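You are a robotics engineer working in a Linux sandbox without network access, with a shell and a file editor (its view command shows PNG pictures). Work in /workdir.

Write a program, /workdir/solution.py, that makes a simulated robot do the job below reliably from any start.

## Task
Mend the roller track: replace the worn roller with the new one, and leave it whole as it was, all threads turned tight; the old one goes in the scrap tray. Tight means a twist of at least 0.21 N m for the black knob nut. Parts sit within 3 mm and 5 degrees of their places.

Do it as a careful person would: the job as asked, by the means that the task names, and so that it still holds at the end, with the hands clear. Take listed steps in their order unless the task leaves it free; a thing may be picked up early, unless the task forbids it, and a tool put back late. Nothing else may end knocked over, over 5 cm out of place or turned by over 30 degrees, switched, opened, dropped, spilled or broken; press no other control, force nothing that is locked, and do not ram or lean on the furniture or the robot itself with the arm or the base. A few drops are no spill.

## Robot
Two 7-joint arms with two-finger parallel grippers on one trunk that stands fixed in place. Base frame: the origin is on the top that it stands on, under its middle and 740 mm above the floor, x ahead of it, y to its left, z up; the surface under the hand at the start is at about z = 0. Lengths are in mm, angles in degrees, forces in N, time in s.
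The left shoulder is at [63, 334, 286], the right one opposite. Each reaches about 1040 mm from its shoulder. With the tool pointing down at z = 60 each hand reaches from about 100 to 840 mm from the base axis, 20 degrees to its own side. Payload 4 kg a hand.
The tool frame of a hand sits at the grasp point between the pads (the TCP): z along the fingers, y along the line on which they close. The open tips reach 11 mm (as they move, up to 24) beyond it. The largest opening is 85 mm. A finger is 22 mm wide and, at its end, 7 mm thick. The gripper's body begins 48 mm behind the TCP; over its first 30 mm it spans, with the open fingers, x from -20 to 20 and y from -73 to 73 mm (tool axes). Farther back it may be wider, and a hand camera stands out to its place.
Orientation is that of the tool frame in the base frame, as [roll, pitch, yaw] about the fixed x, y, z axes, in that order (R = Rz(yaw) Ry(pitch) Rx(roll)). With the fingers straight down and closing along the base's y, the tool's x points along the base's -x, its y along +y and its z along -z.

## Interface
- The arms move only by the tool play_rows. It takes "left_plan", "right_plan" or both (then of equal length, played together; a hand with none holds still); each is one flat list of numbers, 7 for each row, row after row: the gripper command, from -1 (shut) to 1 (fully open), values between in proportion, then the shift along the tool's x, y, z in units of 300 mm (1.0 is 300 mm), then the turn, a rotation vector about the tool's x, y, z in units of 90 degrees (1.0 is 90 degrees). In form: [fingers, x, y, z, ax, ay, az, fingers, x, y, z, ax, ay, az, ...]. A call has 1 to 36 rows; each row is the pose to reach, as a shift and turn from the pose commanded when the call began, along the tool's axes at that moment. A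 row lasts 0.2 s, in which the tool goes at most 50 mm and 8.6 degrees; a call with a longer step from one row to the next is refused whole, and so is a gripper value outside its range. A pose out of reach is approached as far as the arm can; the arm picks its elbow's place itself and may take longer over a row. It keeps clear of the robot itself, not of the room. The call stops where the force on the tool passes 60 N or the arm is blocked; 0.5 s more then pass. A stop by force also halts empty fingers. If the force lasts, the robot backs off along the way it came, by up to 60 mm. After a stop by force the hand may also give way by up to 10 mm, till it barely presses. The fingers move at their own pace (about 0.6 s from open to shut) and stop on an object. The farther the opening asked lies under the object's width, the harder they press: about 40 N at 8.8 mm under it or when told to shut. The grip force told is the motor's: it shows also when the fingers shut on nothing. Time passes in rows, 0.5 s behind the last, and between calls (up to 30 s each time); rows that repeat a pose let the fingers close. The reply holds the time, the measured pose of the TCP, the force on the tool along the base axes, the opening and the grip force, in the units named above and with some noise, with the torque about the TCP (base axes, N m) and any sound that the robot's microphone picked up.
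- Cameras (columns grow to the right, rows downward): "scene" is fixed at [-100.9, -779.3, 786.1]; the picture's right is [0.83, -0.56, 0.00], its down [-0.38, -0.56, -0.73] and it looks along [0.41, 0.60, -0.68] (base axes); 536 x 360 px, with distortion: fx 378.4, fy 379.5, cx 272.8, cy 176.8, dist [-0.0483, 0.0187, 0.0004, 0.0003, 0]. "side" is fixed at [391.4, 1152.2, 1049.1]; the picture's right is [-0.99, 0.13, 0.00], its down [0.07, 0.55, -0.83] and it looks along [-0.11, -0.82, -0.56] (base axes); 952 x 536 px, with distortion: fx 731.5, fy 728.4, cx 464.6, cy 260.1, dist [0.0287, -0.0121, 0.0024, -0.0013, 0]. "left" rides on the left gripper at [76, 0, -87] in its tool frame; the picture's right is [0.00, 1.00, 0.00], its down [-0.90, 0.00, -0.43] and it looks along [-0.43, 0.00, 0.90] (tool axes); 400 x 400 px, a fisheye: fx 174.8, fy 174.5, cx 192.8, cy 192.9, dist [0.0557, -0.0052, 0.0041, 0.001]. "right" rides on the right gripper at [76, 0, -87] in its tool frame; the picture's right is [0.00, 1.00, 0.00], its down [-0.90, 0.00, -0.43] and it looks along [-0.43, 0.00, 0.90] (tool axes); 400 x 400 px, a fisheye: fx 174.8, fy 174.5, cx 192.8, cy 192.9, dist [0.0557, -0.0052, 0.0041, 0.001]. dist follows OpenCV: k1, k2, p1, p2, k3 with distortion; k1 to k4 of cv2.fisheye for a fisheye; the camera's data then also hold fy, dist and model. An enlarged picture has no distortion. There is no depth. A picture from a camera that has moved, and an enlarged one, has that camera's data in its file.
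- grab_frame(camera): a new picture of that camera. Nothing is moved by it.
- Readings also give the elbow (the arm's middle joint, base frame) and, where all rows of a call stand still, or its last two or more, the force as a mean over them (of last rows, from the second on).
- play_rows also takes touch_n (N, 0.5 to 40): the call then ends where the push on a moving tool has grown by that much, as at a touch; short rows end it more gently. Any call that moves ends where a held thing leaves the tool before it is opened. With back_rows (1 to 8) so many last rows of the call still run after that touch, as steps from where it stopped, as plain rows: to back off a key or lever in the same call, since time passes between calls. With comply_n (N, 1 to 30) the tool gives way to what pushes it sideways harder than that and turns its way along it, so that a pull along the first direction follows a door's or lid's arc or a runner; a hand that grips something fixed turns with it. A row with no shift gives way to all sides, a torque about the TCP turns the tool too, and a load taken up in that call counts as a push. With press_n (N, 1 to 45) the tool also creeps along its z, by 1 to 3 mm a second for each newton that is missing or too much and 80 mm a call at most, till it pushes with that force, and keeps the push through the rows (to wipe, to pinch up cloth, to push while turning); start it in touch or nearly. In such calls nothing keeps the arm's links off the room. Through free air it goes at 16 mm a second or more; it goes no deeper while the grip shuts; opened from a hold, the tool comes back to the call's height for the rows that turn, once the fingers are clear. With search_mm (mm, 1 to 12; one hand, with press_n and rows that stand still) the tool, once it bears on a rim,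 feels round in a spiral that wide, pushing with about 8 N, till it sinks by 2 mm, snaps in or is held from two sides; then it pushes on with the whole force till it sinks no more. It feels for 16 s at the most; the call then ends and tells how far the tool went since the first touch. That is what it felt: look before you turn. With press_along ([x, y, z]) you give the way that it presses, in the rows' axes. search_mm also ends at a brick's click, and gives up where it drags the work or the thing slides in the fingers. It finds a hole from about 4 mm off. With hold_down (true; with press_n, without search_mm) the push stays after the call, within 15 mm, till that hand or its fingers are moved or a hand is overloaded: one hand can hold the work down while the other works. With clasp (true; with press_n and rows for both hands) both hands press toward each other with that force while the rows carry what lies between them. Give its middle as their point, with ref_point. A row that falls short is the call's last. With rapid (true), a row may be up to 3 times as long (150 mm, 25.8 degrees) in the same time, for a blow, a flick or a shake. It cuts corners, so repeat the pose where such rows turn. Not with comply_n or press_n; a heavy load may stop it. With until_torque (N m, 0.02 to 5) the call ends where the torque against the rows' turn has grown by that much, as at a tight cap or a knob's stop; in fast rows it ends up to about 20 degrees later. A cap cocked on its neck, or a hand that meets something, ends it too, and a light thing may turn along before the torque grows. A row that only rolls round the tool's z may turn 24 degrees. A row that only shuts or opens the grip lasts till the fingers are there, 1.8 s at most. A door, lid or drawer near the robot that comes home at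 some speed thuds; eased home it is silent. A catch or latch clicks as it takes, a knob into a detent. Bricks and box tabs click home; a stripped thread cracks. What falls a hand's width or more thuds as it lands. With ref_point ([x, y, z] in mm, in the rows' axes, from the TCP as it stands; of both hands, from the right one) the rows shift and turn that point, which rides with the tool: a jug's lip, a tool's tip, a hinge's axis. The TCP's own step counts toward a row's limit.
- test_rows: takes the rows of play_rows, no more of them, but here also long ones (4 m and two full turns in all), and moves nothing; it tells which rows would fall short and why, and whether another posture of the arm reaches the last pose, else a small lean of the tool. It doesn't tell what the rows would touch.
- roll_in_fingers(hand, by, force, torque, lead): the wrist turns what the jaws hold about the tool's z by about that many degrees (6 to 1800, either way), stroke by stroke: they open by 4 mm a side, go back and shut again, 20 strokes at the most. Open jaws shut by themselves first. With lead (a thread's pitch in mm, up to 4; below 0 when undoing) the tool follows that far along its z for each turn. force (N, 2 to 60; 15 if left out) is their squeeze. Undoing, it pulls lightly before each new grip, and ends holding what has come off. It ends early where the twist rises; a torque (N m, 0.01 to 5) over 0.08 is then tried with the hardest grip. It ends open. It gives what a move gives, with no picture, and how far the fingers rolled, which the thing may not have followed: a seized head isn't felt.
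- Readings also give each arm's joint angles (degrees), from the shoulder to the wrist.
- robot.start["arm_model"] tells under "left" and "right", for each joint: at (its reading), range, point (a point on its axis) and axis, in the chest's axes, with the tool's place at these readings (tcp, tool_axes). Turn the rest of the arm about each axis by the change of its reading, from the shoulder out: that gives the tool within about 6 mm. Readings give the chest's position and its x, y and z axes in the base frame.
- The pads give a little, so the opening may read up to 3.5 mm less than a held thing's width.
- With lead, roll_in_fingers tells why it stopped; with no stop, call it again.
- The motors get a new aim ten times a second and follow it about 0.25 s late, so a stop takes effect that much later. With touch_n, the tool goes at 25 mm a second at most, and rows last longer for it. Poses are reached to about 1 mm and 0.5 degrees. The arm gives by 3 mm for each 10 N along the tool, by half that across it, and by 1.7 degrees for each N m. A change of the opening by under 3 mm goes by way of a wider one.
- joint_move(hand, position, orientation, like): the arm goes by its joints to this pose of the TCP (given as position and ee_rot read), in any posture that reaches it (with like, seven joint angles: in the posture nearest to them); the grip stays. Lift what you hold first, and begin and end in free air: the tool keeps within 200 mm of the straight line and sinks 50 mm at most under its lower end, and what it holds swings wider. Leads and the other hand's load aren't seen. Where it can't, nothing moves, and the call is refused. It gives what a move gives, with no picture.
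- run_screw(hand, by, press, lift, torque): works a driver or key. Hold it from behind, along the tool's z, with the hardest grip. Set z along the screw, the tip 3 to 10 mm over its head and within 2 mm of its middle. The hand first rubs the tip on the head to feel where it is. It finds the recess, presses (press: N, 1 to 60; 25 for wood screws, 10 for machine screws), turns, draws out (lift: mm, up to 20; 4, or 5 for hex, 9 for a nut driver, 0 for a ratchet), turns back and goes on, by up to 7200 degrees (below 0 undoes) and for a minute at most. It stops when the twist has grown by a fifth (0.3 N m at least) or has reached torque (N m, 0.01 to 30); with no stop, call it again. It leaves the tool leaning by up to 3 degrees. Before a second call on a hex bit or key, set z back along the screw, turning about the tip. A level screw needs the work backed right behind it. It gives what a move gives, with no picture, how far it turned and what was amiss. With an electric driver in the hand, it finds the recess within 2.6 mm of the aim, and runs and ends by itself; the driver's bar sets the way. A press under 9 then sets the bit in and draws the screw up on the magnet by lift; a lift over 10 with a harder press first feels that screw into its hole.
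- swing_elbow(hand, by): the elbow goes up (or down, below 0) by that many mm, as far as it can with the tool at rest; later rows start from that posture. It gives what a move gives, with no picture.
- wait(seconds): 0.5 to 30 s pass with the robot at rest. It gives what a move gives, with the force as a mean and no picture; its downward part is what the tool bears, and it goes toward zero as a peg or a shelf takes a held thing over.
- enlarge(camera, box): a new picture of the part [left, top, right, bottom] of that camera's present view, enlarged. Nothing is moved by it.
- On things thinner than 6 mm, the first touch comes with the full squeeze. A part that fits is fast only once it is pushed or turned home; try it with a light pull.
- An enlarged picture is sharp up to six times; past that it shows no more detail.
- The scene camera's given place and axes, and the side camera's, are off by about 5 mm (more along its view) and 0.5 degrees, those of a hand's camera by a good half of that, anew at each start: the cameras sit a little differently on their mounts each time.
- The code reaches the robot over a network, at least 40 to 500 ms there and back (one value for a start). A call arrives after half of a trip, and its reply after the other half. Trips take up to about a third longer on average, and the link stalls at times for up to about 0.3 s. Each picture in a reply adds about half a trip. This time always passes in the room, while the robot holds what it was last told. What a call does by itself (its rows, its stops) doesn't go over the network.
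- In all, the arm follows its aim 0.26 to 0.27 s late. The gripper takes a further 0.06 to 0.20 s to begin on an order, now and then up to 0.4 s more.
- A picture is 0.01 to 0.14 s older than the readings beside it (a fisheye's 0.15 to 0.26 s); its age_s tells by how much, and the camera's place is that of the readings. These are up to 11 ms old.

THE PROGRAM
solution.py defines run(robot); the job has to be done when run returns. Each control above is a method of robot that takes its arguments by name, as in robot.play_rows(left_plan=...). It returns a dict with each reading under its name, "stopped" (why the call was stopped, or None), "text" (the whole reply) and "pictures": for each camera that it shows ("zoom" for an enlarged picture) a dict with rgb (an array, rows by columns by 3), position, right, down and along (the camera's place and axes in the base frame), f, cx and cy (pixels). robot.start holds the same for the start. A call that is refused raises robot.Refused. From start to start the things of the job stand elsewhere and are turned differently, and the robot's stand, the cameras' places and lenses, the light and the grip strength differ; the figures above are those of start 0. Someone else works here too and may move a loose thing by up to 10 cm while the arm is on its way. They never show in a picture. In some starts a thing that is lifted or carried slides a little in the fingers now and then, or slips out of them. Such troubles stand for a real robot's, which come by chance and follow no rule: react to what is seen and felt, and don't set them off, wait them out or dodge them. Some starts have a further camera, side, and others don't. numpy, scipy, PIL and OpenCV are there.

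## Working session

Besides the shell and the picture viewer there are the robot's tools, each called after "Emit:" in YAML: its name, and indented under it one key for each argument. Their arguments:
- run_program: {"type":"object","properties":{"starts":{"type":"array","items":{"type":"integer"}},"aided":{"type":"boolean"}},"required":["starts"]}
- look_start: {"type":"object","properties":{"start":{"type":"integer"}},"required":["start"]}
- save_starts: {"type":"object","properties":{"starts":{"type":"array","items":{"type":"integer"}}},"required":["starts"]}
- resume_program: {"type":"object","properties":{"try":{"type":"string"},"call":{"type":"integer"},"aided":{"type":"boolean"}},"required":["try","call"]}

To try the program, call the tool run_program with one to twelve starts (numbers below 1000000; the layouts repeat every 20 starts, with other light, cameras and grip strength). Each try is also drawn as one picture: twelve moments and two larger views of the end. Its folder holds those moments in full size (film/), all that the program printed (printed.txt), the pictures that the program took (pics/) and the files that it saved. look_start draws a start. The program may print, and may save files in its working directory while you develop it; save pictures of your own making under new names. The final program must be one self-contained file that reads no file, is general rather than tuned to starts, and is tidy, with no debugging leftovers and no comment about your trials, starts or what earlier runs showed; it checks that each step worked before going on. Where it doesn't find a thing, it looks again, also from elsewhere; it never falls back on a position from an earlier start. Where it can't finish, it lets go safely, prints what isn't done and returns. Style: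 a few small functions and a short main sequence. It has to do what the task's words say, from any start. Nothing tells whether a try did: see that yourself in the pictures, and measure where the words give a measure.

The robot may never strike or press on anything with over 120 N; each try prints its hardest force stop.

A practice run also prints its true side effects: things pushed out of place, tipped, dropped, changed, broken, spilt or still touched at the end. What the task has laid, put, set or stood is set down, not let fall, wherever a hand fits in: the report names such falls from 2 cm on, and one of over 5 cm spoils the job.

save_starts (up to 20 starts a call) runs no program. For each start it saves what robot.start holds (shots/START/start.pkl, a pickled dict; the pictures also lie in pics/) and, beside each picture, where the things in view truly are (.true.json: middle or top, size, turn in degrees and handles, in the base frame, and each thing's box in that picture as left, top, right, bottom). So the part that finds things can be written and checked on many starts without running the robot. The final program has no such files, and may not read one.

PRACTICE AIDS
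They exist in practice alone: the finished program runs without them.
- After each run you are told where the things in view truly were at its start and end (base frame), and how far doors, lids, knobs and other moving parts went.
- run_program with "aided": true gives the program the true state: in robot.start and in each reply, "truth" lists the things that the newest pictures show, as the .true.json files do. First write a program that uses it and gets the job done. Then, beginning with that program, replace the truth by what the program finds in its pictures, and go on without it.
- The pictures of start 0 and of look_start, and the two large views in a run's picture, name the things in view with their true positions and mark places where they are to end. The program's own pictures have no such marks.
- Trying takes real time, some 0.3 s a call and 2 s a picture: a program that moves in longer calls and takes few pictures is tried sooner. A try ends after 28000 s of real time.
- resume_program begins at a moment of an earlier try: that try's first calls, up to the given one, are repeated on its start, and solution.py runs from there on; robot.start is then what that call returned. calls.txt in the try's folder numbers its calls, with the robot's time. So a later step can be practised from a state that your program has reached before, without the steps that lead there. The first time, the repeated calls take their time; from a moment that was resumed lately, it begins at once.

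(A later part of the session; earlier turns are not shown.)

Emit:
run_program:
  starts: [600,601,602,603,604,605,607,609,611,614,616,619]
  aided: true

```text
start 600: the program ran to its end; ended at 1714 s after 555 calls; force stops 0; side effects: none; picture: runs/034_start600/film.png
truly, at the start (base frame, mm): roller middle [290.0, -85.0, 36.0], turned -90.0 degrees; roller middle [290.0, -135.0, 36.0], turned -90.0 degrees; roller middle [290.0, -185.0, 36.0], turned -90.0 degrees; roller middle [290.0, -235.0, 36.0], turned -90.0 degrees; roller middle [256.0, 106.0, 28.0], turned -89.0 degrees; roller middle [290.0, -335.0, 36.0], turned -90.0 degrees; guide rail middle [222.0, -210.0, 54.0], turned -90.0 degrees; guide rail middle [358.0, -210.0, 54.0], turned -90.0 degrees; black knob nut middle [222.0, -210.0, 70.0], turned -90.0 degrees; black knob nut middle [358.0, -210.0, 70.0], turned -90.0 degrees; worn roller middle [290.0, -285.0, 36.0], turned -90.0 degrees; scrap tray top [300.0, -510.0, 4.0], turned -90.0 degrees; leaflet middle [537.0, -214.0, 133.0], turned -99.0 degrees; scrap tray middle [300.0, -510.0, 18.0], turned -90.0 degrees; roller rest middle [256.0, 107.0, 17.0], turned -89.0 degrees
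truly, at the end (base frame, mm): roller middle [290.0, -84.0, 36.0], turned -90.0 degrees; roller middle [290.0, -134.0, 36.0], turned -90.0 degrees; roller middle [290.0, -185.0, 36.0], turned -90.0 degrees; roller middle [290.0, -235.0, 36.0], turned -90.0 degrees; roller middle [290.0, -285.0, 36.0], turned -90.0 degrees; roller middle [290.0, -335.0, 36.0], turned -90.0 degrees; guide rail middle [222.0, -210.0, 54.0], turned -90.0 degrees; guide rail middle [358.0, -211.0, 54.0], turned -90.0 degrees; black knob nut middle [314.0, -155.0, 12.0], turned -105.0 degrees; black knob nut middle [358.0, -210.0, 69.0], turned -101.0 degrees; worn roller middle [300.0, -513.0, 18.0], turned -90.0 degrees; scrap tray top [300.0, -510.0, 4.0], turned -90.0 degrees; roller rest middle [257.0, 107.0, 17.0], turned -89.0 degrees; signal lamp middle [370.0, 320.0, 45.0], turned -90.0 degrees; thumb nut middle [225.0, 395.0, 8.0], turned -90.0 degrees; spacer sleeve middle [290.0, 400.0, 15.0], turned -90.0 degrees
 568.2 DROP new roller
 568.2 Trouble: dropped.
 888.9 DROP near knob
 888.9 Trouble: dropped.
 950.9 Trouble: the near knob was not found.
1051.1 Trouble: the near knob was not found.
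1123.3 Trouble: the near knob is not in the fingers.
1220.2 Trouble: the near knob was not found.
1292.8 Trouble: the near knob is not in the fingers.
1387.9 Trouble: the near knob was not found.
1490.6 Trouble: the near knob was not found.
1597.8 Trouble: the near knob was not found.
1702.7 Trouble: the near knob was not found.
1713.9 Stopped, as a step went wrong again and again. Not done: screw on the near knob. 
END 1713.9 searches 2

start 601: the program ran to its end; ended at 1586 s after 530 calls; force stops 0; side effects: none; picture: runs/034_start601/film.png
truly, at the start (base frame, mm): roller middle [290.0, -135.0, 36.0], turned -90.0 degrees; roller middle [290.0, -185.0, 36.0], turned -90.0 degrees; roller middle [290.0, -235.0, 36.0], turned -90.0 degrees; roller middle [290.0, -285.0, 36.0], turned -90.0 degrees; roller middle [364.0, 23.0, 28.0], turned -58.0 degrees; roller middle [290.0, -385.0, 36.0], turned -90.0 degrees; guide rail middle [222.0, -260.0, 54.0], turned -90.0 degrees; guide rail middle [358.0, -260.0, 54.0], turned -90.0 degrees; black knob nut middle [222.0, -260.0, 70.0], turned -90.0 degrees; black knob nut middle [358.0, -260.0, 70.0], turned -90.0 degrees; worn roller middle [290.0, -335.0, 36.0], turned -90.0 degrees; scrap tray top [300.0, -560.0, 4.0], turned -90.0 degrees; scrap tray middle [300.0, -560.0, 18.0], turned -90.0 degrees; leaflet middle [548.0, -326.0, 133.0], turned -83.0 degrees; roller rest middle [363.0, 24.0, 17.0], turned -58.0 degrees; signal lamp middle [370.0, 270.0, 45.0], turned -90.0 degrees
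truly, at the end (base frame, mm): roller middle [290.0, -136.0, 36.0], turned -90.0 degrees; roller middle [290.0, -184.0, 36.0], turned -90.0 degrees; roller middle [290.0, -234.0, 36.0], turned -90.0 degrees; roller middle [291.0, -286.0, 36.0], turned -90.0 degrees; roller middle [290.0, -335.0, 36.0], turned 90.0 degrees; roller middle [290.0, -386.0, 36.0], turned -90.0 degrees; guide rail middle [221.0, -261.0, 54.0], turned -90.0 degrees; guide rail middle [358.0, -259.0, 54.0], turned -90.0 degrees; black knob nut middle [222.0, -260.0, 69.0], turned 146.0 degrees; black knob nut middle [358.0, -260.0, 69.0], turned -92.0 degrees; worn roller middle [300.0, -561.0, 18.0], turned -90.0 degrees; scrap tray top [300.0, -560.0, 4.0], turned -90.0 degrees; leaflet middle [548.0, -326.0, 133.0], turned -83.0 degrees; scrap tray middle [300.0, -560.0, 18.0], turned -90.0 degrees; roller rest middle [364.0, 23.0, 17.0], turned -58.0 degrees
 384.3 DROP far knob
 384.3 Trouble: dropped.
 668.5 DROP worn roller
 668.5 Trouble: dropped.
 815.1 DROP new roller
 815.1 Trouble: dropped.
 855.5 DROP new roller
 855.5 Trouble: dropped.
1275.9 DROP near knob
1275.9 Trouble: dropped. 
END 1586.1 searches 1

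start 602: the program ran to its end; ended at 1532 s after 493 calls; force stops 0; side effects: none; picture: runs/034_start602/film.png
truly, at the start (base frame, mm): roller middle [290.0, 115.0, 36.0], turned -90.0 degrees; roller middle [290.0, 65.0, 36.0], turned -90.0 degrees; roller middle [290.0, 15.0, 36.0], turned -90.0 degrees; roller middle [290.0, -35.0, 36.0], turned -90.0 degrees; roller middle [359.0, 240.0, 28.0], turned -124.0 degrees; roller middle [290.0, -135.0, 36.0], turned -90.0 degrees; guide rail middle [222.0, -10.0, 54.0], turned -90.0 degrees; guide rail middle [358.0, -10.0, 54.0], turned -90.0 degrees; black knob nut middle [222.0, -10.0, 70.0], turned -90.0 degrees; black knob nut middle [358.0, -10.0, 70.0], turned -90.0 degrees; worn roller middle [290.0, -85.0, 36.0], turned -90.0 degrees; scrap tray top [300.0, -310.0, 4.0], turned -90.0 degrees; leaflet middle [560.0, -121.0, 133.0], turned -98.0 degrees; scrap tray middle [300.0, -310.0, 18.0], turned -90.0 degrees; roller rest middle [360.0, 240.0, 17.0], turned -124.0 degrees
truly, at the end (base frame, mm): roller middle [290.0, 116.0, 36.0], turned -90.0 degrees; roller middle [290.0, 65.0, 36.0], turned -90.0 degrees; roller middle [290.0, 15.0, 36.0], turned -90.0 degrees; roller middle [290.0, -35.0, 36.0], turned -90.0 degrees; roller middle [359.0, 240.0, 28.0], turned -124.0 degrees; roller middle [290.0, -136.0, 36.0], turned -90.0 degrees; guide rail middle [111.0, 196.0, 8.0], turned 0.0 degrees; guide rail middle [128.0, -80.0, 8.0], turned -87.0 degrees; black knob nut middle [152.0, 92.0, 8.0], turned -25.0 degrees; black knob nut middle [353.0, -464.0, 8.0], turned -34.0 degrees; worn roller middle [290.0, -117.0, 56.0], turned -90.0 degrees; scrap tray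 top [300.0, -310.0, 4.0], turned -90.0 degrees; scrap tray middle [300.0, -310.0, 18.0], turned -90.0 degrees; leaflet middle [560.0, -121.0, 133.0], turned -98.0 degrees; roller rest middle [360.0, 240.0, 17.0], turned -124.0 degrees; thumb nut middle [225.0, 595.0, 8.0], turned -90.0 degrees
 167.7 DROP near knob
 167.7 Trouble: dropped.
 294.2 DROP far knob
 294.2 Trouble: dropped.
 498.2 DROP worn roller
 498.2 Trouble: dropped.
 580.3 Trouble: the worn roller is not in the fingers.
 703.1 Trouble: the worn roller is not in the fingers.
 815.9 Trouble: the worn roller is not in the fingers.
 932.2 Trouble: the worn roller is not in the fingers.
1049.2 Trouble: the worn roller is not in the fingers.
1170.5 Trouble: the worn roller is not in the fingers.
1291.3 Trouble: the worn roller is not in the fingers.
1407.0 Trouble: the worn roller is not in the fingers.
1530.2 Trouble: the worn roller is not in the fingers.
1532.2 Stopped, as a step went wrong again and again. Not done: scrap the worn roller, put in the new roller, put in the far rail, put in the near rail, screw on the far knob, screw on the near knob. 
END 1532.2 searches 0

start 603: the program ran to its end; ended at 1478 s after 512 calls; force stops 0; side effects: none; picture: runs/034_start603/film.png
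truly, at the start (base frame, mm): roller middle [240.0, 65.0, 36.0], turned -90.0 degrees; roller middle [240.0, 15.0, 36.0], turned -90.0 degrees; roller middle [240.0, -35.0, 36.0], turned -90.0 degrees; roller middle [240.0, -85.0, 36.0], turned -90.0 degrees; roller middle [129.0, 192.0, 28.0], turned -61.0 degrees; roller middle [240.0, -185.0, 36.0], turned -90.0 degrees; guide rail middle [172.0, -60.0, 54.0], turned -90.0 degrees; guide rail middle [308.0, -60.0, 54.0], turned -90.0 degrees; black knob nut middle [172.0, -60.0, 70.0], turned -90.0 degrees; black knob nut middle [308.0, -60.0, 70.0], turned -90.0 degrees; worn roller middle [240.0, -135.0, 36.0], turned -90.0 degrees; scrap tray top [250.0, -360.0, 4.0], turned -90.0 degrees; leaflet middle [482.0, -10.0, 133.0], turned -87.0 degrees; scrap tray middle [250.0, -360.0, 18.0], turned -90.0 degrees; roller rest middle [128.0, 192.0, 17.0], turned -61.0 degrees
truly, at the end (base frame, mm): roller middle [240.0, 65.0, 36.0], turned -90.0 degrees; roller middle [240.0, 15.0, 36.0], turned -90.0 degrees; roller middle [240.0, -35.0, 36.0], turned -90.0 degrees; roller middle [240.0, -85.0, 36.0], turned -90.0 degrees; roller middle [241.0, -134.0, 36.0], turned -90.0 degrees; roller middle [240.0, -185.0, 36.0], turned -90.0 degrees; guide rail middle [171.0, -61.0, 54.0], turned -90.0 degrees; guide rail middle [308.0, -60.0, 54.0], turned -90.0 degrees; black knob nut middle [172.0, -60.0, 69.0], turned -145.0 degrees; black knob nut middle [308.0, -60.0, 69.0], turned 61.0 degrees; worn roller middle [252.0, -362.0, 18.0], turned -89.0 degrees; scrap tray top [250.0, -360.0, 4.0], turned -90.0 degrees; leaflet middle [486.0, -11.0, 133.0], turned -88.0 degrees; roller rest middle [128.0, 192.0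, 17.0], turned -61.0 degrees; scrap tray middle [250.0, -360.0, 18.0], turned -90.0 degrees; contact head middle [320.0, 570.0, 29.0], turned -90.0 degrees
 305.9 DROP far knob
 305.9 Trouble: dropped.
 653.6 Trouble: the far knob is not in the fingers.
 690.7 Trouble: the far knob is not in the fingers.
 761.3 Trouble: the far knob is not in the fingers.
 831.4 Trouble: the far knob is not in the fingers.
 998.1 Trouble: the far knob was upside down. 
END 1477.8 searches 6

start 604: the program ran to its end; ended at 1383 s after 458 calls; force stops 0; side effects: none; picture: runs/034_start604/film.png
truly, at the start (base frame, mm): roller middle [240.0, -135.0, 36.0], turned -90.0 degrees; roller middle [240.0, -185.0, 36.0], turned -90.0 degrees; roller middle [240.0, -235.0, 36.0], turned -90.0 degrees; roller middle [240.0, -285.0, 36.0], turned -90.0 degrees; roller middle [303.0, 35.0, 28.0], turned -79.0 degrees; roller middle [240.0, -385.0, 36.0], turned -90.0 degrees; guide rail middle [172.0, -260.0, 54.0], turned -90.0 degrees; guide rail middle [308.0, -260.0, 54.0], turned -90.0 degrees; black knob nut middle [172.0, -260.0, 70.0], turned -90.0 degrees; black knob nut middle [308.0, -260.0, 70.0], turned -90.0 degrees; worn roller middle [240.0, -335.0, 36.0], turned -90.0 degrees; scrap tray top [250.0, -560.0, 4.0], turned -90.0 degrees; leaflet middle [474.0, -287.0, 133.0], turned -92.0 degrees; scrap tray middle [250.0, -560.0, 18.0], turned -90.0 degrees; roller rest middle [303.0, 36.0, 17.0], turned -79.0 degrees
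truly, at the end (base frame, mm): roller middle [240.0, -135.0, 36.0], turned -90.0 degrees; roller middle [240.0, -185.0, 36.0], turned -90.0 degrees; roller middle [240.0, -235.0, 36.0], turned -90.0 degrees; roller middle [240.0, -285.0, 36.0], turned -90.0 degrees; roller middle [240.0, -335.0, 36.0], turned -90.0 degrees; roller middle [240.0, -385.0, 36.0], turned -90.0 degrees; guide rail middle [171.0, -259.0, 54.0], turned -90.0 degrees; guide rail middle [308.0, -260.0, 54.0], turned -90.0 degrees; black knob nut middle [172.0, -260.0, 69.0], turned -103.0 degrees; black knob nut middle [308.0, -260.0, 69.0], turned 168.0 degrees; worn roller middle [250.0, -559.0, 18.0], turned -90.0 degrees; scrap tray top [250.0, -560.0, 4.0], turned -90.0 degrees; leaflet middle [474.0, -287.0, 133.0], turned -92.0 degrees; scrap tray middle [250.0, -560.0, 18.0], turned -90.0 degrees; roller rest middle [303.0, 34.0, 17.0], turned -79.0 degrees
 380.2 DROP far knob
 380.2 Trouble: dropped.
 447.0 Trouble: the far knob was not found.
 847.6 DROP far knob
 847.6 Trouble: dropped.
1060.1 DROP near knob
1060.1 Trouble: dropped. 
END 1382.6 searches 3

start 605: the program ran to its end; ended at 1257 s after 402 calls; force stops 0; side effects: none; picture: runs/034_start605/film.png
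truly, at the start (base frame, mm): roller middle [290.0, -185.0, 36.0], turned -90.0 degrees; roller middle [290.0, -235.0, 36.0], turned -90.0 degrees; roller middle [290.0, -285.0, 36.0], turned -90.0 degrees; roller middle [290.0, -335.0, 36.0], turned -90.0 degrees; roller middle [317.0, -32.0, 28.0], turned -57.0 degrees; roller middle [290.0, -435.0, 36.0], turned -90.0 degrees; guide rail middle [222.0, -310.0, 54.0], turned -90.0 degrees; guide rail middle [358.0, -310.0, 54.0], turned -90.0 degrees; black knob nut middle [222.0, -310.0, 70.0], turned -90.0 degrees; black knob nut middle [358.0, -310.0, 70.0], turned -90.0 degrees; worn roller middle [290.0, -385.0, 36.0], turned -90.0 degrees; scrap tray top [300.0, -610.0, 4.0], turned -90.0 degrees; leaflet middle [604.0, -433.0, 133.0], turned -93.0 degrees; scrap tray middle [300.0, -610.0, 18.0], turned -90.0 degrees; roller rest middle [317.0, -31.0, 17.0], turned -57.0 degrees; signal lamp middle [370.0, 220.0, 45.0], turned -90.0 degrees
truly, at the end (base frame, mm): roller middle [290.0, -185.0, 36.0], turned -90.0 degrees; roller middle [290.0, -235.0, 36.0], turned -90.0 degrees; roller middle [290.0, -285.0, 36.0], turned -90.0 degrees; roller middle [290.0, -335.0, 36.0], turned -90.0 degrees; roller middle [290.0, -386.0, 36.0], turned -90.0 degrees; roller middle [290.0, -435.0, 36.0], turned -90.0 degrees; guide rail middle [222.0, -310.0, 54.0], turned -90.0 degrees; guide rail middle [359.0, -310.0, 54.0], turned -90.0 degrees; black knob nut middle [222.0, -310.0, 69.0], turned -125.0 degrees; black knob nut middle [358.0, -310.0, 69.0], turned 69.0 degrees; worn roller middle [302.0, -611.0, 18.0], turned -89.0 degrees; scrap tray top [300.0, -610.0, 4.0], turned -90.0 degrees; roller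 rest middle [317.0, -33.0, 17.0], turned -57.0 degrees; scrap tray middle [300.0, -610.0, 18.0], turned -90.0 degrees; leaflet middle [604.0, -433.0, 133.0], turned -93.0 degrees; yellow cell nest middle [275.0, 842.0, 6.0], turned -90.0 degrees
 261.4 DROP near knob
 261.4 Trouble: dropped.
 285.1 Trouble: the near knob is no longer where it was.
 501.8 DROP far knob
 501.8 Trouble: dropped.
 658.3 DROP worn roller
 658.3 Trouble: dropped. 
END 1256.5 searches 1

start 607: the program ran to its end; ended at 84 s after 29 calls; force stops 0; side effects: none; picture: runs/034_start607/film.png
truly, at the start (base frame, mm): roller middle [240.0, -85.0, 36.0], turned -90.0 degrees; roller middle [240.0, -135.0, 36.0], turned -90.0 degrees; roller middle [240.0, -185.0, 36.0], turned -90.0 degrees; roller middle [240.0, -235.0, 36.0], turned -90.0 degrees; roller middle [159.0, 27.0, 28.0], turned -77.0 degrees; roller middle [240.0, -335.0, 36.0], turned -90.0 degrees; guide rail middle [172.0, -210.0, 54.0], turned -90.0 degrees; guide rail middle [308.0, -210.0, 54.0], turned -90.0 degrees; black knob nut middle [172.0, -210.0, 70.0], turned -90.0 degrees; black knob nut middle [308.0, -210.0, 70.0], turned -90.0 degrees; worn roller middle [240.0, -285.0, 36.0], turned -90.0 degrees; scrap tray top [250.0, -510.0, 4.0], turned -90.0 degrees; leaflet middle [476.0, -104.0, 133.0], turned -80.0 degrees; scrap tray middle [250.0, -510.0, 18.0], turned -90.0 degrees
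truly, at the end (base frame, mm): roller middle [240.0, -85.0, 36.0], turned -90.0 degrees; roller middle [240.0, -135.0, 36.0], turned -90.0 degrees; roller middle [240.0, -185.0, 36.0], turned -90.0 degrees; roller middle [240.0, -235.0, 36.0], turned -90.0 degrees; roller middle [159.0, 27.0, 28.0], turned -77.0 degrees; roller middle [240.0, -335.0, 36.0], turned -90.0 degrees; guide rail middle [172.0, -210.0, 54.0], turned -90.0 degrees; guide rail middle [308.0, -210.0, 54.0], turned -90.0 degrees; black knob nut middle [172.0, -210.0, 70.0], turned -90.0 degrees; black knob nut middle [308.0, -210.0, 70.0], turned -90.0 degrees; worn roller middle [240.0, -285.0, 36.0], turned -90.0 degrees; scrap tray top [250.0, -510.0, 4.0], turned -90.0 degrees; leaflet middle [574.0, 710.0, 133.0], turned -90.0 degrees; long sample battery middle [375.0, 947.0, 22.0], turned 0.0 degrees; yellow cell nest middle [225.0, 942.0, 6.0], turned -90.0 degrees; contact head middle [320.0, 420.0, 29.0], turned -90.0 degrees
  83.2 Stopped, as the rails and the worn roller could not be made out. Not done: the whole job. 
END   83.2 searches 0

start 609: the program ran to its end; ended at 2009 s after 628 calls; force stops 0; side effects: none; picture: runs/034_start609/film.png
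truly, at the start (base frame, mm): roller middle [240.0, -285.0, 36.0], turned -90.0 degrees; roller middle [240.0, -335.0, 36.0], turned -90.0 degrees; roller middle [240.0, -385.0, 36.0], turned -90.0 degrees; roller middle [240.0, -435.0, 36.0], turned -90.0 degrees; roller middle [146.0, -110.0, 28.0], turned -98.0 degrees; roller middle [240.0, -535.0, 36.0], turned -90.0 degrees; guide rail middle [172.0, -410.0, 54.0], turned -90.0 degrees; guide rail middle [308.0, -410.0, 54.0], turned -90.0 degrees; black knob nut middle [172.0, -410.0, 70.0], turned -90.0 degrees; black knob nut middle [308.0, -410.0, 70.0], turned -90.0 degrees; worn roller middle [240.0, -485.0, 36.0], turned -90.0 degrees; scrap tray top [250.0, -710.0, 4.0], turned -90.0 degrees; leaflet middle [468.0, -377.0, 133.0], turned -95.0 degrees; scrap tray middle [250.0, -710.0, 18.0], turned -90.0 degrees; signal lamp middle [320.0, 120.0, 45.0], turned -90.0 degrees; contact head middle [320.0, 170.0, 29.0], turned -90.0 degrees
truly, at the end (base frame, mm): roller middle [240.0, -284.0, 36.0], turned -90.0 degrees; roller middle [240.0, -334.0, 36.0], turned -90.0 degrees; roller middle [240.0, -385.0, 36.0], turned -90.0 degrees; roller middle [240.0, -435.0, 36.0], turned -90.0 degrees; roller middle [240.0, -486.0, 36.0], turned -90.0 degrees; roller middle [240.0, -535.0, 36.0], turned -90.0 degrees; guide rail middle [172.0, -411.0, 54.0], turned -90.0 degrees; guide rail middle [308.0, -410.0, 54.0], turned -90.0 degrees; black knob nut middle [171.0, -7.0, 8.0], turned -68.0 degrees; black knob nut middle [276.0, -349.0, 12.0], turned -40.0 degrees; worn roller middle [250.0, -682.0, 18.0], turned -89.0 degrees; scrap tray top [250.0, -710.0, 4.0], turned -90.0 degrees; roller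 rest middle [146.0, -109.0, 17.0], turned -98.0 degrees; leaflet middle [468.0, -377.0, 133.0], turned -95.0 degrees; signal lamp middle [320.0, 120.0, 45.0], turned -90.0 degrees; yellow cell nest middle [225.0, 742.0, 6.0], turned -90.0 degrees
 467.0 Trouble: the far knob was not found.
 709.8 DROP worn roller
 709.8 Trouble: dropped.
 772.6 DROP new roller
 772.6 Trouble: dropped.
1054.0 Trouble: the far knob is no longer where it was.
1139.4 Trouble: the far knob is no longer where it was.
1258.9 Trouble: the far knob is no longer where it was.
1374.0 Trouble: the far knob is no longer where it was.
1440.9 Trouble: the far knob is no longer where it was.
1573.4 Trouble: the far knob did not come up.
1638.1 Trouble: the far knob is no longer where it was.
1759.2 Trouble: the far knob is no longer where it was.
1876.9 Trouble: the far knob is no longer where it was.
2005.5 Trouble: the far knob is not in the fingers.
2008.6 Stopped, as a step went wrong again and again. Not done: screw on the far knob, screw on the near knob. 
END 2008.6 searches 3

start 611: the program ran to its end; ended at 2108 s after 748 calls; force stops 0; side effects: none; picture: runs/034_start611/film.png
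truly, at the start (base frame, mm): roller middle [290.0, -135.0, 36.0], turned -90.0 degrees; roller middle [290.0, -185.0, 36.0], turned -90.0 degrees; roller middle [290.0, -235.0, 36.0], turned -90.0 degrees; roller middle [290.0, -285.0, 36.0], turned -90.0 degrees; roller middle [242.0, 32.0, 28.0], turned -68.0 degrees; roller middle [290.0, -385.0, 36.0], turned -90.0 degrees; guide rail middle [222.0, -260.0, 54.0], turned -90.0 degrees; guide rail middle [358.0, -260.0, 54.0], turned -90.0 degrees; black knob nut middle [222.0, -260.0, 70.0], turned -90.0 degrees; black knob nut middle [358.0, -260.0, 70.0], turned -90.0 degrees; worn roller middle [290.0, -335.0, 36.0], turned -90.0 degrees; scrap tray top [300.0, -560.0, 4.0], turned -90.0 degrees; scrap tray middle [300.0, -560.0, 18.0], turned -90.0 degrees; leaflet middle [555.0, -164.0, 133.0], turned -80.0 degrees; roller rest middle [242.0, 32.0, 17.0], turned -68.0 degrees
truly, at the end (base frame, mm): roller middle [290.0, -134.0, 36.0], turned -90.0 degrees; roller middle [290.0, -186.0, 36.0], turned -90.0 degrees; roller middle [290.0, -235.0, 36.0], turned -90.0 degrees; roller middle [290.0, -285.0, 36.0], turned -90.0 degrees; roller middle [289.0, -335.0, 36.0], turned 90.0 degrees; roller middle [290.0, -385.0, 36.0], turned -90.0 degrees; guide rail middle [222.0, -260.0, 54.0], turned -90.0 degrees; guide rail middle [357.0, -260.0, 54.0], turned -90.0 degrees; black knob nut middle [222.0, -260.0, 69.0], turned -143.0 degrees; black knob nut middle [358.0, -260.0, 69.0], turned 23.0 degrees; worn roller middle [299.0, -562.0, 18.0], turned 90.0 degrees; scrap tray top [300.0, -561.0, 4.0], turned -90.0 degrees; leaflet middle [555.0, -164.0, 133.0], turned -80.0 degrees; roller rest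 middle [242.0, 31.0, 17.0], turned -68.0 degrees; scrap tray middle [300.0, -561.0, 18.0], turned -90.0 degrees
 508.1 DROP worn roller
 508.1 Trouble: dropped.
 542.2 Trouble: the worn roller is not in the fingers.
 610.8 Trouble: the worn roller is not in the fingers.
 683.7 Trouble: the worn roller is not in the fingers.
 802.5 DROP new roller
 802.5 Trouble: dropped.
 832.2 Trouble: the new roller is not in the fingers.
1128.0 Trouble: the far knob is not in the fingers.
1172.2 DROP far knob
1172.2 Trouble: dropped.
1341.3 Trouble: the far knob was upside down.
1682.7 DROP near knob
1682.7 Trouble: dropped.
1704.2 Trouble: the near knob is no longer where it was.
1772.1 Trouble: the near knob is not in the fingers. 
END 2108.2 searches 4

start 614: the program ran to its end; ended at 1352 s after 403 calls; force stops 0; side effects: none; picture: runs/034_start614/film.png
truly, at the start (base frame, mm): roller middle [240.0, -185.0, 36.0], turned -90.0 degrees; roller middle [240.0, -235.0, 36.0], turned -90.0 degrees; roller middle [240.0, -285.0, 36.0], turned -90.0 degrees; roller middle [240.0, -335.0, 36.0], turned -90.0 degrees; roller middle [338.0, -43.0, 28.0], turned -97.0 degrees; roller middle [240.0, -435.0, 36.0], turned -90.0 degrees; guide rail middle [172.0, -310.0, 54.0], turned -90.0 degrees; guide rail middle [308.0, -310.0, 54.0], turned -90.0 degrees; black knob nut middle [172.0, -310.0, 70.0], turned -90.0 degrees; black knob nut middle [308.0, -310.0, 70.0], turned -90.0 degrees; worn roller middle [240.0, -385.0, 36.0], turned -90.0 degrees; scrap tray top [250.0, -610.0, 4.0], turned -90.0 degrees; leaflet middle [498.0, -330.0, 133.0], turned -91.0 degrees; scrap tray middle [250.0, -610.0, 18.0], turned -90.0 degrees; roller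 rest middle [338.0, -43.0, 17.0], turned -97.0 degrees
truly, at the end (base frame, mm): roller middle [240.0, -185.0, 36.0], turned -90.0 degrees; roller middle [241.0, -235.0, 36.0], turned -90.0 degrees; roller middle [240.0, -285.0, 36.0], turned -90.0 degrees; roller middle [240.0, -335.0, 36.0], turned -90.0 degrees; roller middle [290.0, -219.0, 62.0], turned 60.0 degrees; roller middle [240.0, -435.0, 36.0], turned -90.0 degrees; guide rail middle [196.0, 39.0, 8.0], turned -90.0 degrees; guide rail middle [77.0, -702.0, 8.0], turned -90.0 degrees; black knob nut middle [159.0, -20.0, 8.0], turned -112.0 degrees; black knob nut middle [303.0, 34.0, 8.0], turned -11.0 degrees; worn roller middle [254.0, -609.0, 18.0], turned -90.0 degrees; scrap tray top [250.0, -610.0, 4.0], turned -90.0 degrees; roller rest middle [338.0, -44.0, 17.0], turned -97.0 degrees; leaflet middle [498.0, -330.0, 133.0], turned -91.0 degrees; scrap tray middle [250.0, -610.0, 18.0], turned -90.0 degrees; signal lamp middle [320.0, 220.0, 45.0], turned -90.0 degrees
 401.1 DROP far knob
 401.1 Trouble: dropped.
 554.3 DROP worn roller
 554.3 Trouble: dropped.
 663.0 DROP new roller
 663.0 Trouble: dropped.
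 693.5 Trouble: the new roller is no longer where it was.
 786.9 Trouble: the new roller is not in the fingers.
 862.6 Trouble: the new roller is no longer where it was.
 933.7 Trouble: the new roller is no longer where it was.
1014.9 Trouble: the new roller is no longer where it was.
1105.5 Trouble: the new roller is not in the fingers.
1184.3 Trouble: the new roller is no longer where it was.
1264.7 Trouble: the new roller is no longer where it was.
1342.2 Trouble: the new roller is no longer where it was.
1352.1 Stopped, as a step went wrong again and again. Not done: put in the new roller, put in the far rail, put in the near rail, screw on the far knob, screw on the near knob. 
END 1352.1 searches 0

start 616: the program ran to its end; ended at 1646 s after 618 calls; force stops 0; side effects: none; picture: runs/034_start616/film.png
truly, at the start (base frame, mm): roller middle [240.0, 65.0, 36.0], turned -90.0 degrees; roller middle [240.0, 15.0, 36.0], turned -90.0 degrees; roller middle [240.0, -35.0, 36.0], turned -90.0 degrees; roller middle [240.0, -85.0, 36.0], turned -90.0 degrees; roller middle [132.0, 214.0, 28.0], turned -89.0 degrees; roller middle [240.0, -185.0, 36.0], turned -90.0 degrees; guide rail middle [172.0, -60.0, 54.0], turned -90.0 degrees; guide rail middle [308.0, -60.0, 54.0], turned -90.0 degrees; black knob nut middle [172.0, -60.0, 70.0], turned -90.0 degrees; black knob nut middle [308.0, -60.0, 70.0], turned -90.0 degrees; worn roller middle [240.0, -135.0, 36.0], turned -90.0 degrees; scrap tray top [250.0, -360.0, 4.0], turned -90.0 degrees; leaflet middle [518.0, -63.0, 133.0], turned -85.0 degrees; scrap tray middle [250.0, -360.0, 18.0], turned -90.0 degrees; roller rest middle [132.0, 214.0, 17.0], turned -89.0 degrees
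truly, at the end (base frame, mm): roller middle [240.0, 65.0, 36.0], turned -90.0 degrees; roller middle [240.0, 15.0, 36.0], turned -90.0 degrees; roller middle [240.0, -35.0, 36.0], turned -90.0 degrees; roller middle [240.0, -85.0, 36.0], turned -90.0 degrees; roller middle [239.0, -135.0, 36.0], turned 90.0 degrees; roller middle [240.0, -185.0, 36.0], turned -90.0 degrees; guide rail middle [172.0, -59.0, 54.0], turned -90.0 degrees; guide rail middle [307.0, -59.0, 54.0], turned -90.0 degrees; black knob nut middle [101.0, 100.0, 8.0], turned -93.0 degrees; black knob nut middle [200.0, 44.0, 17.0], turned 119.0 degrees; worn roller middle [253.0, -358.0, 18.0], turned -90.0 degrees; scrap tray top [250.0, -360.0, 4.0], turned -90.0 degrees; roller rest middle [132.0, 214.0, 17.0], turned -89.0 degrees; signal lamp middle [320.0, 470.0, 45.0], turned -90.0 degrees; contact head middle [320.0, 570.0, 29.0], turned -90.0 degrees; thumb nut middle [175.0, 545.0, 8.0], turned -90.0 degrees
 517.0 DROP worn roller
 517.0 Trouble: dropped.
 608.3 DROP new roller
 608.3 Trouble: dropped.
 804.9 DROP far knob
 804.9 Trouble: dropped.
 866.0 Trouble: the far knob was not found.
 958.0 Trouble: the far knob was not found.
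1054.4 Trouble: the far knob was not found.
1151.2 Trouble: the far knob was not found.
1249.3 Trouble: the far knob was not found.
1346.4 Trouble: the far knob was not found.
1441.6 Trouble: the far knob was not found.
1538.1 Trouble: the far knob was not found.
1635.0 Trouble: the far knob was not found.
1646.3 Stopped, as a step went wrong again and again. Not done: screw on the far knob, screw on the near knob. 
END 1646.3 searches 2

start 619: the program ran to its end; ended at 1422 s after 487 calls; force stops 0; side effects: rt scrap was pushed out of place; rt scrap was dropped, not set down; picture: runs/034_start619/film.png
truly, at the start (base frame, mm): roller middle [290.0, -285.0, 36.0], turned -90.0 degrees; roller middle [290.0, -335.0, 36.0], turned -90.0 degrees; roller middle [290.0, -385.0, 36.0], turned -90.0 degrees; roller middle [290.0, -435.0, 36.0], turned -90.0 degrees; roller middle [402.0, -180.0, 28.0], turned -89.0 degrees; roller middle [290.0, -535.0, 36.0], turned -90.0 degrees; guide rail middle [222.0, -410.0, 54.0], turned -90.0 degrees; guide rail middle [358.0, -410.0, 54.0], turned -90.0 degrees; black knob nut middle [222.0, -410.0, 70.0], turned -90.0 degrees; black knob nut middle [358.0, -410.0, 70.0], turned -90.0 degrees; worn roller middle [290.0, -485.0, 36.0], turned -90.0 degrees; scrap tray top [300.0, -710.0, 4.0], turned -90.0 degrees; leaflet middle [534.0, -493.0, 133.0], turned -92.0 degrees; signal lamp middle [370.0, 120.0, 45.0], turned -90.0 degrees; roller rest middle [402.0, -179.0, 17.0], turned -89.0 degrees; contact head middle [370.0, 170.0, 29.0], turned -90.0 degrees
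truly, at the end (base frame, mm): roller middle [290.0, -285.0, 36.0], turned -90.0 degrees; roller middle [290.0, -335.0, 36.0], turned -90.0 degrees; roller middle [290.0, -385.0, 36.0], turned -90.0 degrees; roller middle [290.0, -435.0, 36.0], turned -90.0 degrees; roller middle [402.0, -180.0, 28.0], turned -89.0 degrees; roller middle [290.0, -535.0, 36.0], turned -90.0 degrees; guide rail middle [136.0, -597.0, 8.0], turned -90.0 degrees; guide rail middle [294.0, -56.0, 8.0], turned 0.0 degrees; black knob nut middle [217.0, -128.0, 8.0], turned 21.0 degrees; black knob nut middle [334.0, -146.0, 12.0], turned -22.0 degrees; worn roller middle [256.0, -957.0, 14.0], turned 92.0 degrees; signal lamp middle [370.0, 120.0, 45.0], turned -90.0 degrees; thumb nut middle [225.0, 195.0, 8.0], turned -90.0 degrees; spacer sleeve middle [290.0, 200.0, 15.0], turned -90.0 degrees; contact head middle [370.0, 170.0, 29.0], turned -90.0 degrees; contact head middle [370.0, 220.0, 29.0], turned -90.0 degrees
 264.6 DROP near knob
 264.6 Trouble: dropped.
 464.6 DROP far knob
 464.6 Trouble: dropped.
 652.3 DROP worn roller
 652.3 Trouble: dropped.
 687.0 Trouble: the worn roller is not in the fingers.
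 788.1 Trouble: the worn roller is not in the tray.
 889.2 Trouble: the worn roller is not in the tray.
 962.7 Trouble: the worn roller is not in the fingers.
1053.9 Trouble: the worn roller is not in the tray.
1146.5 Trouble: the worn roller is not in the tray.
1244.4 Trouble: the worn roller is not in the tray.
1330.8 Trouble: the scrap tray was not found.
1418.0 Trouble: the scrap tray was not found.
1421.7 Stopped, as a step went wrong again and again. Not done: scrap the worn roller, put in the new roller, put in the far rail, put in the near rail, screw on the far knob, screw on the near knob. 
END 1421.7 searches 0
```

```bash
cd /workdir/dev; ls; wc -l src/*; cat build.sh; ls ../runs | tail -20
```

```text
base.py
build.sh
c2.py
cal.py
cam.py
col.py
cr.py
df.py
df2.py
df3.py
e1.py
e10.py
e11.py
e12.py
e2.py
e3.py
e4.py
e5.py
e6.py
e7.py
e8.py
e9.py
ed.py
es.py
ev.py
exp.sh
gm.py
lt.py
m.png
m_left.png
m_right.png
m_scene.png
mock.py
mockall.sh
mont.py
mv.py
ov.py
pl.py
pm.py
pp.py
rm.py
rm2.py
rm3.py
rs.py
sl.py
sol_015.py
sol_021_debug.py
sol_021_final.py
solution.py
src
src015
src021
src_e7
sv.py
t1.py
tr.py
ud.py
ud2.py
vv.py
x1.py
x2.py
zm.py
   90 src/a_geometry.py
  193 src/b_vision.py
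   76 src/c_room.py
  161 src/d_arm.py
  539 src/e_job.py
  133 src/motion0.py
   13 src/x_flip.py
   14 src/x_resume.py
   26 src/y_drop.py
   79 src/z_debug.py
 1324 total
#!/bin/bash
cd /workdir/dev/src
cat a_geometry.py b_vision.py c_room.py d_arm.py e_job.py > ../../solution.py
[ "$1" != final ] && cat z_debug.py >> ../../solution.py
[ "$1" == drop ] && cat y_drop.py >> ../../solution.py
[ -f "x_$1.py" ] && cat "x_$1.py" >> ../../solution.py
python3 -c "import ast;ast.parse(open('/workdir/solution.py').read())" && wc -l ../../solution.py
032_start506
032_start513
033_start502
033_start503
033_start504
033_start506
033_start513
033_start519
034_start600
034_start601
034_start602
034_start603
034_start604
034_start605
034_start607
034_start609
034_start611
034_start614
034_start616
034_start619
```

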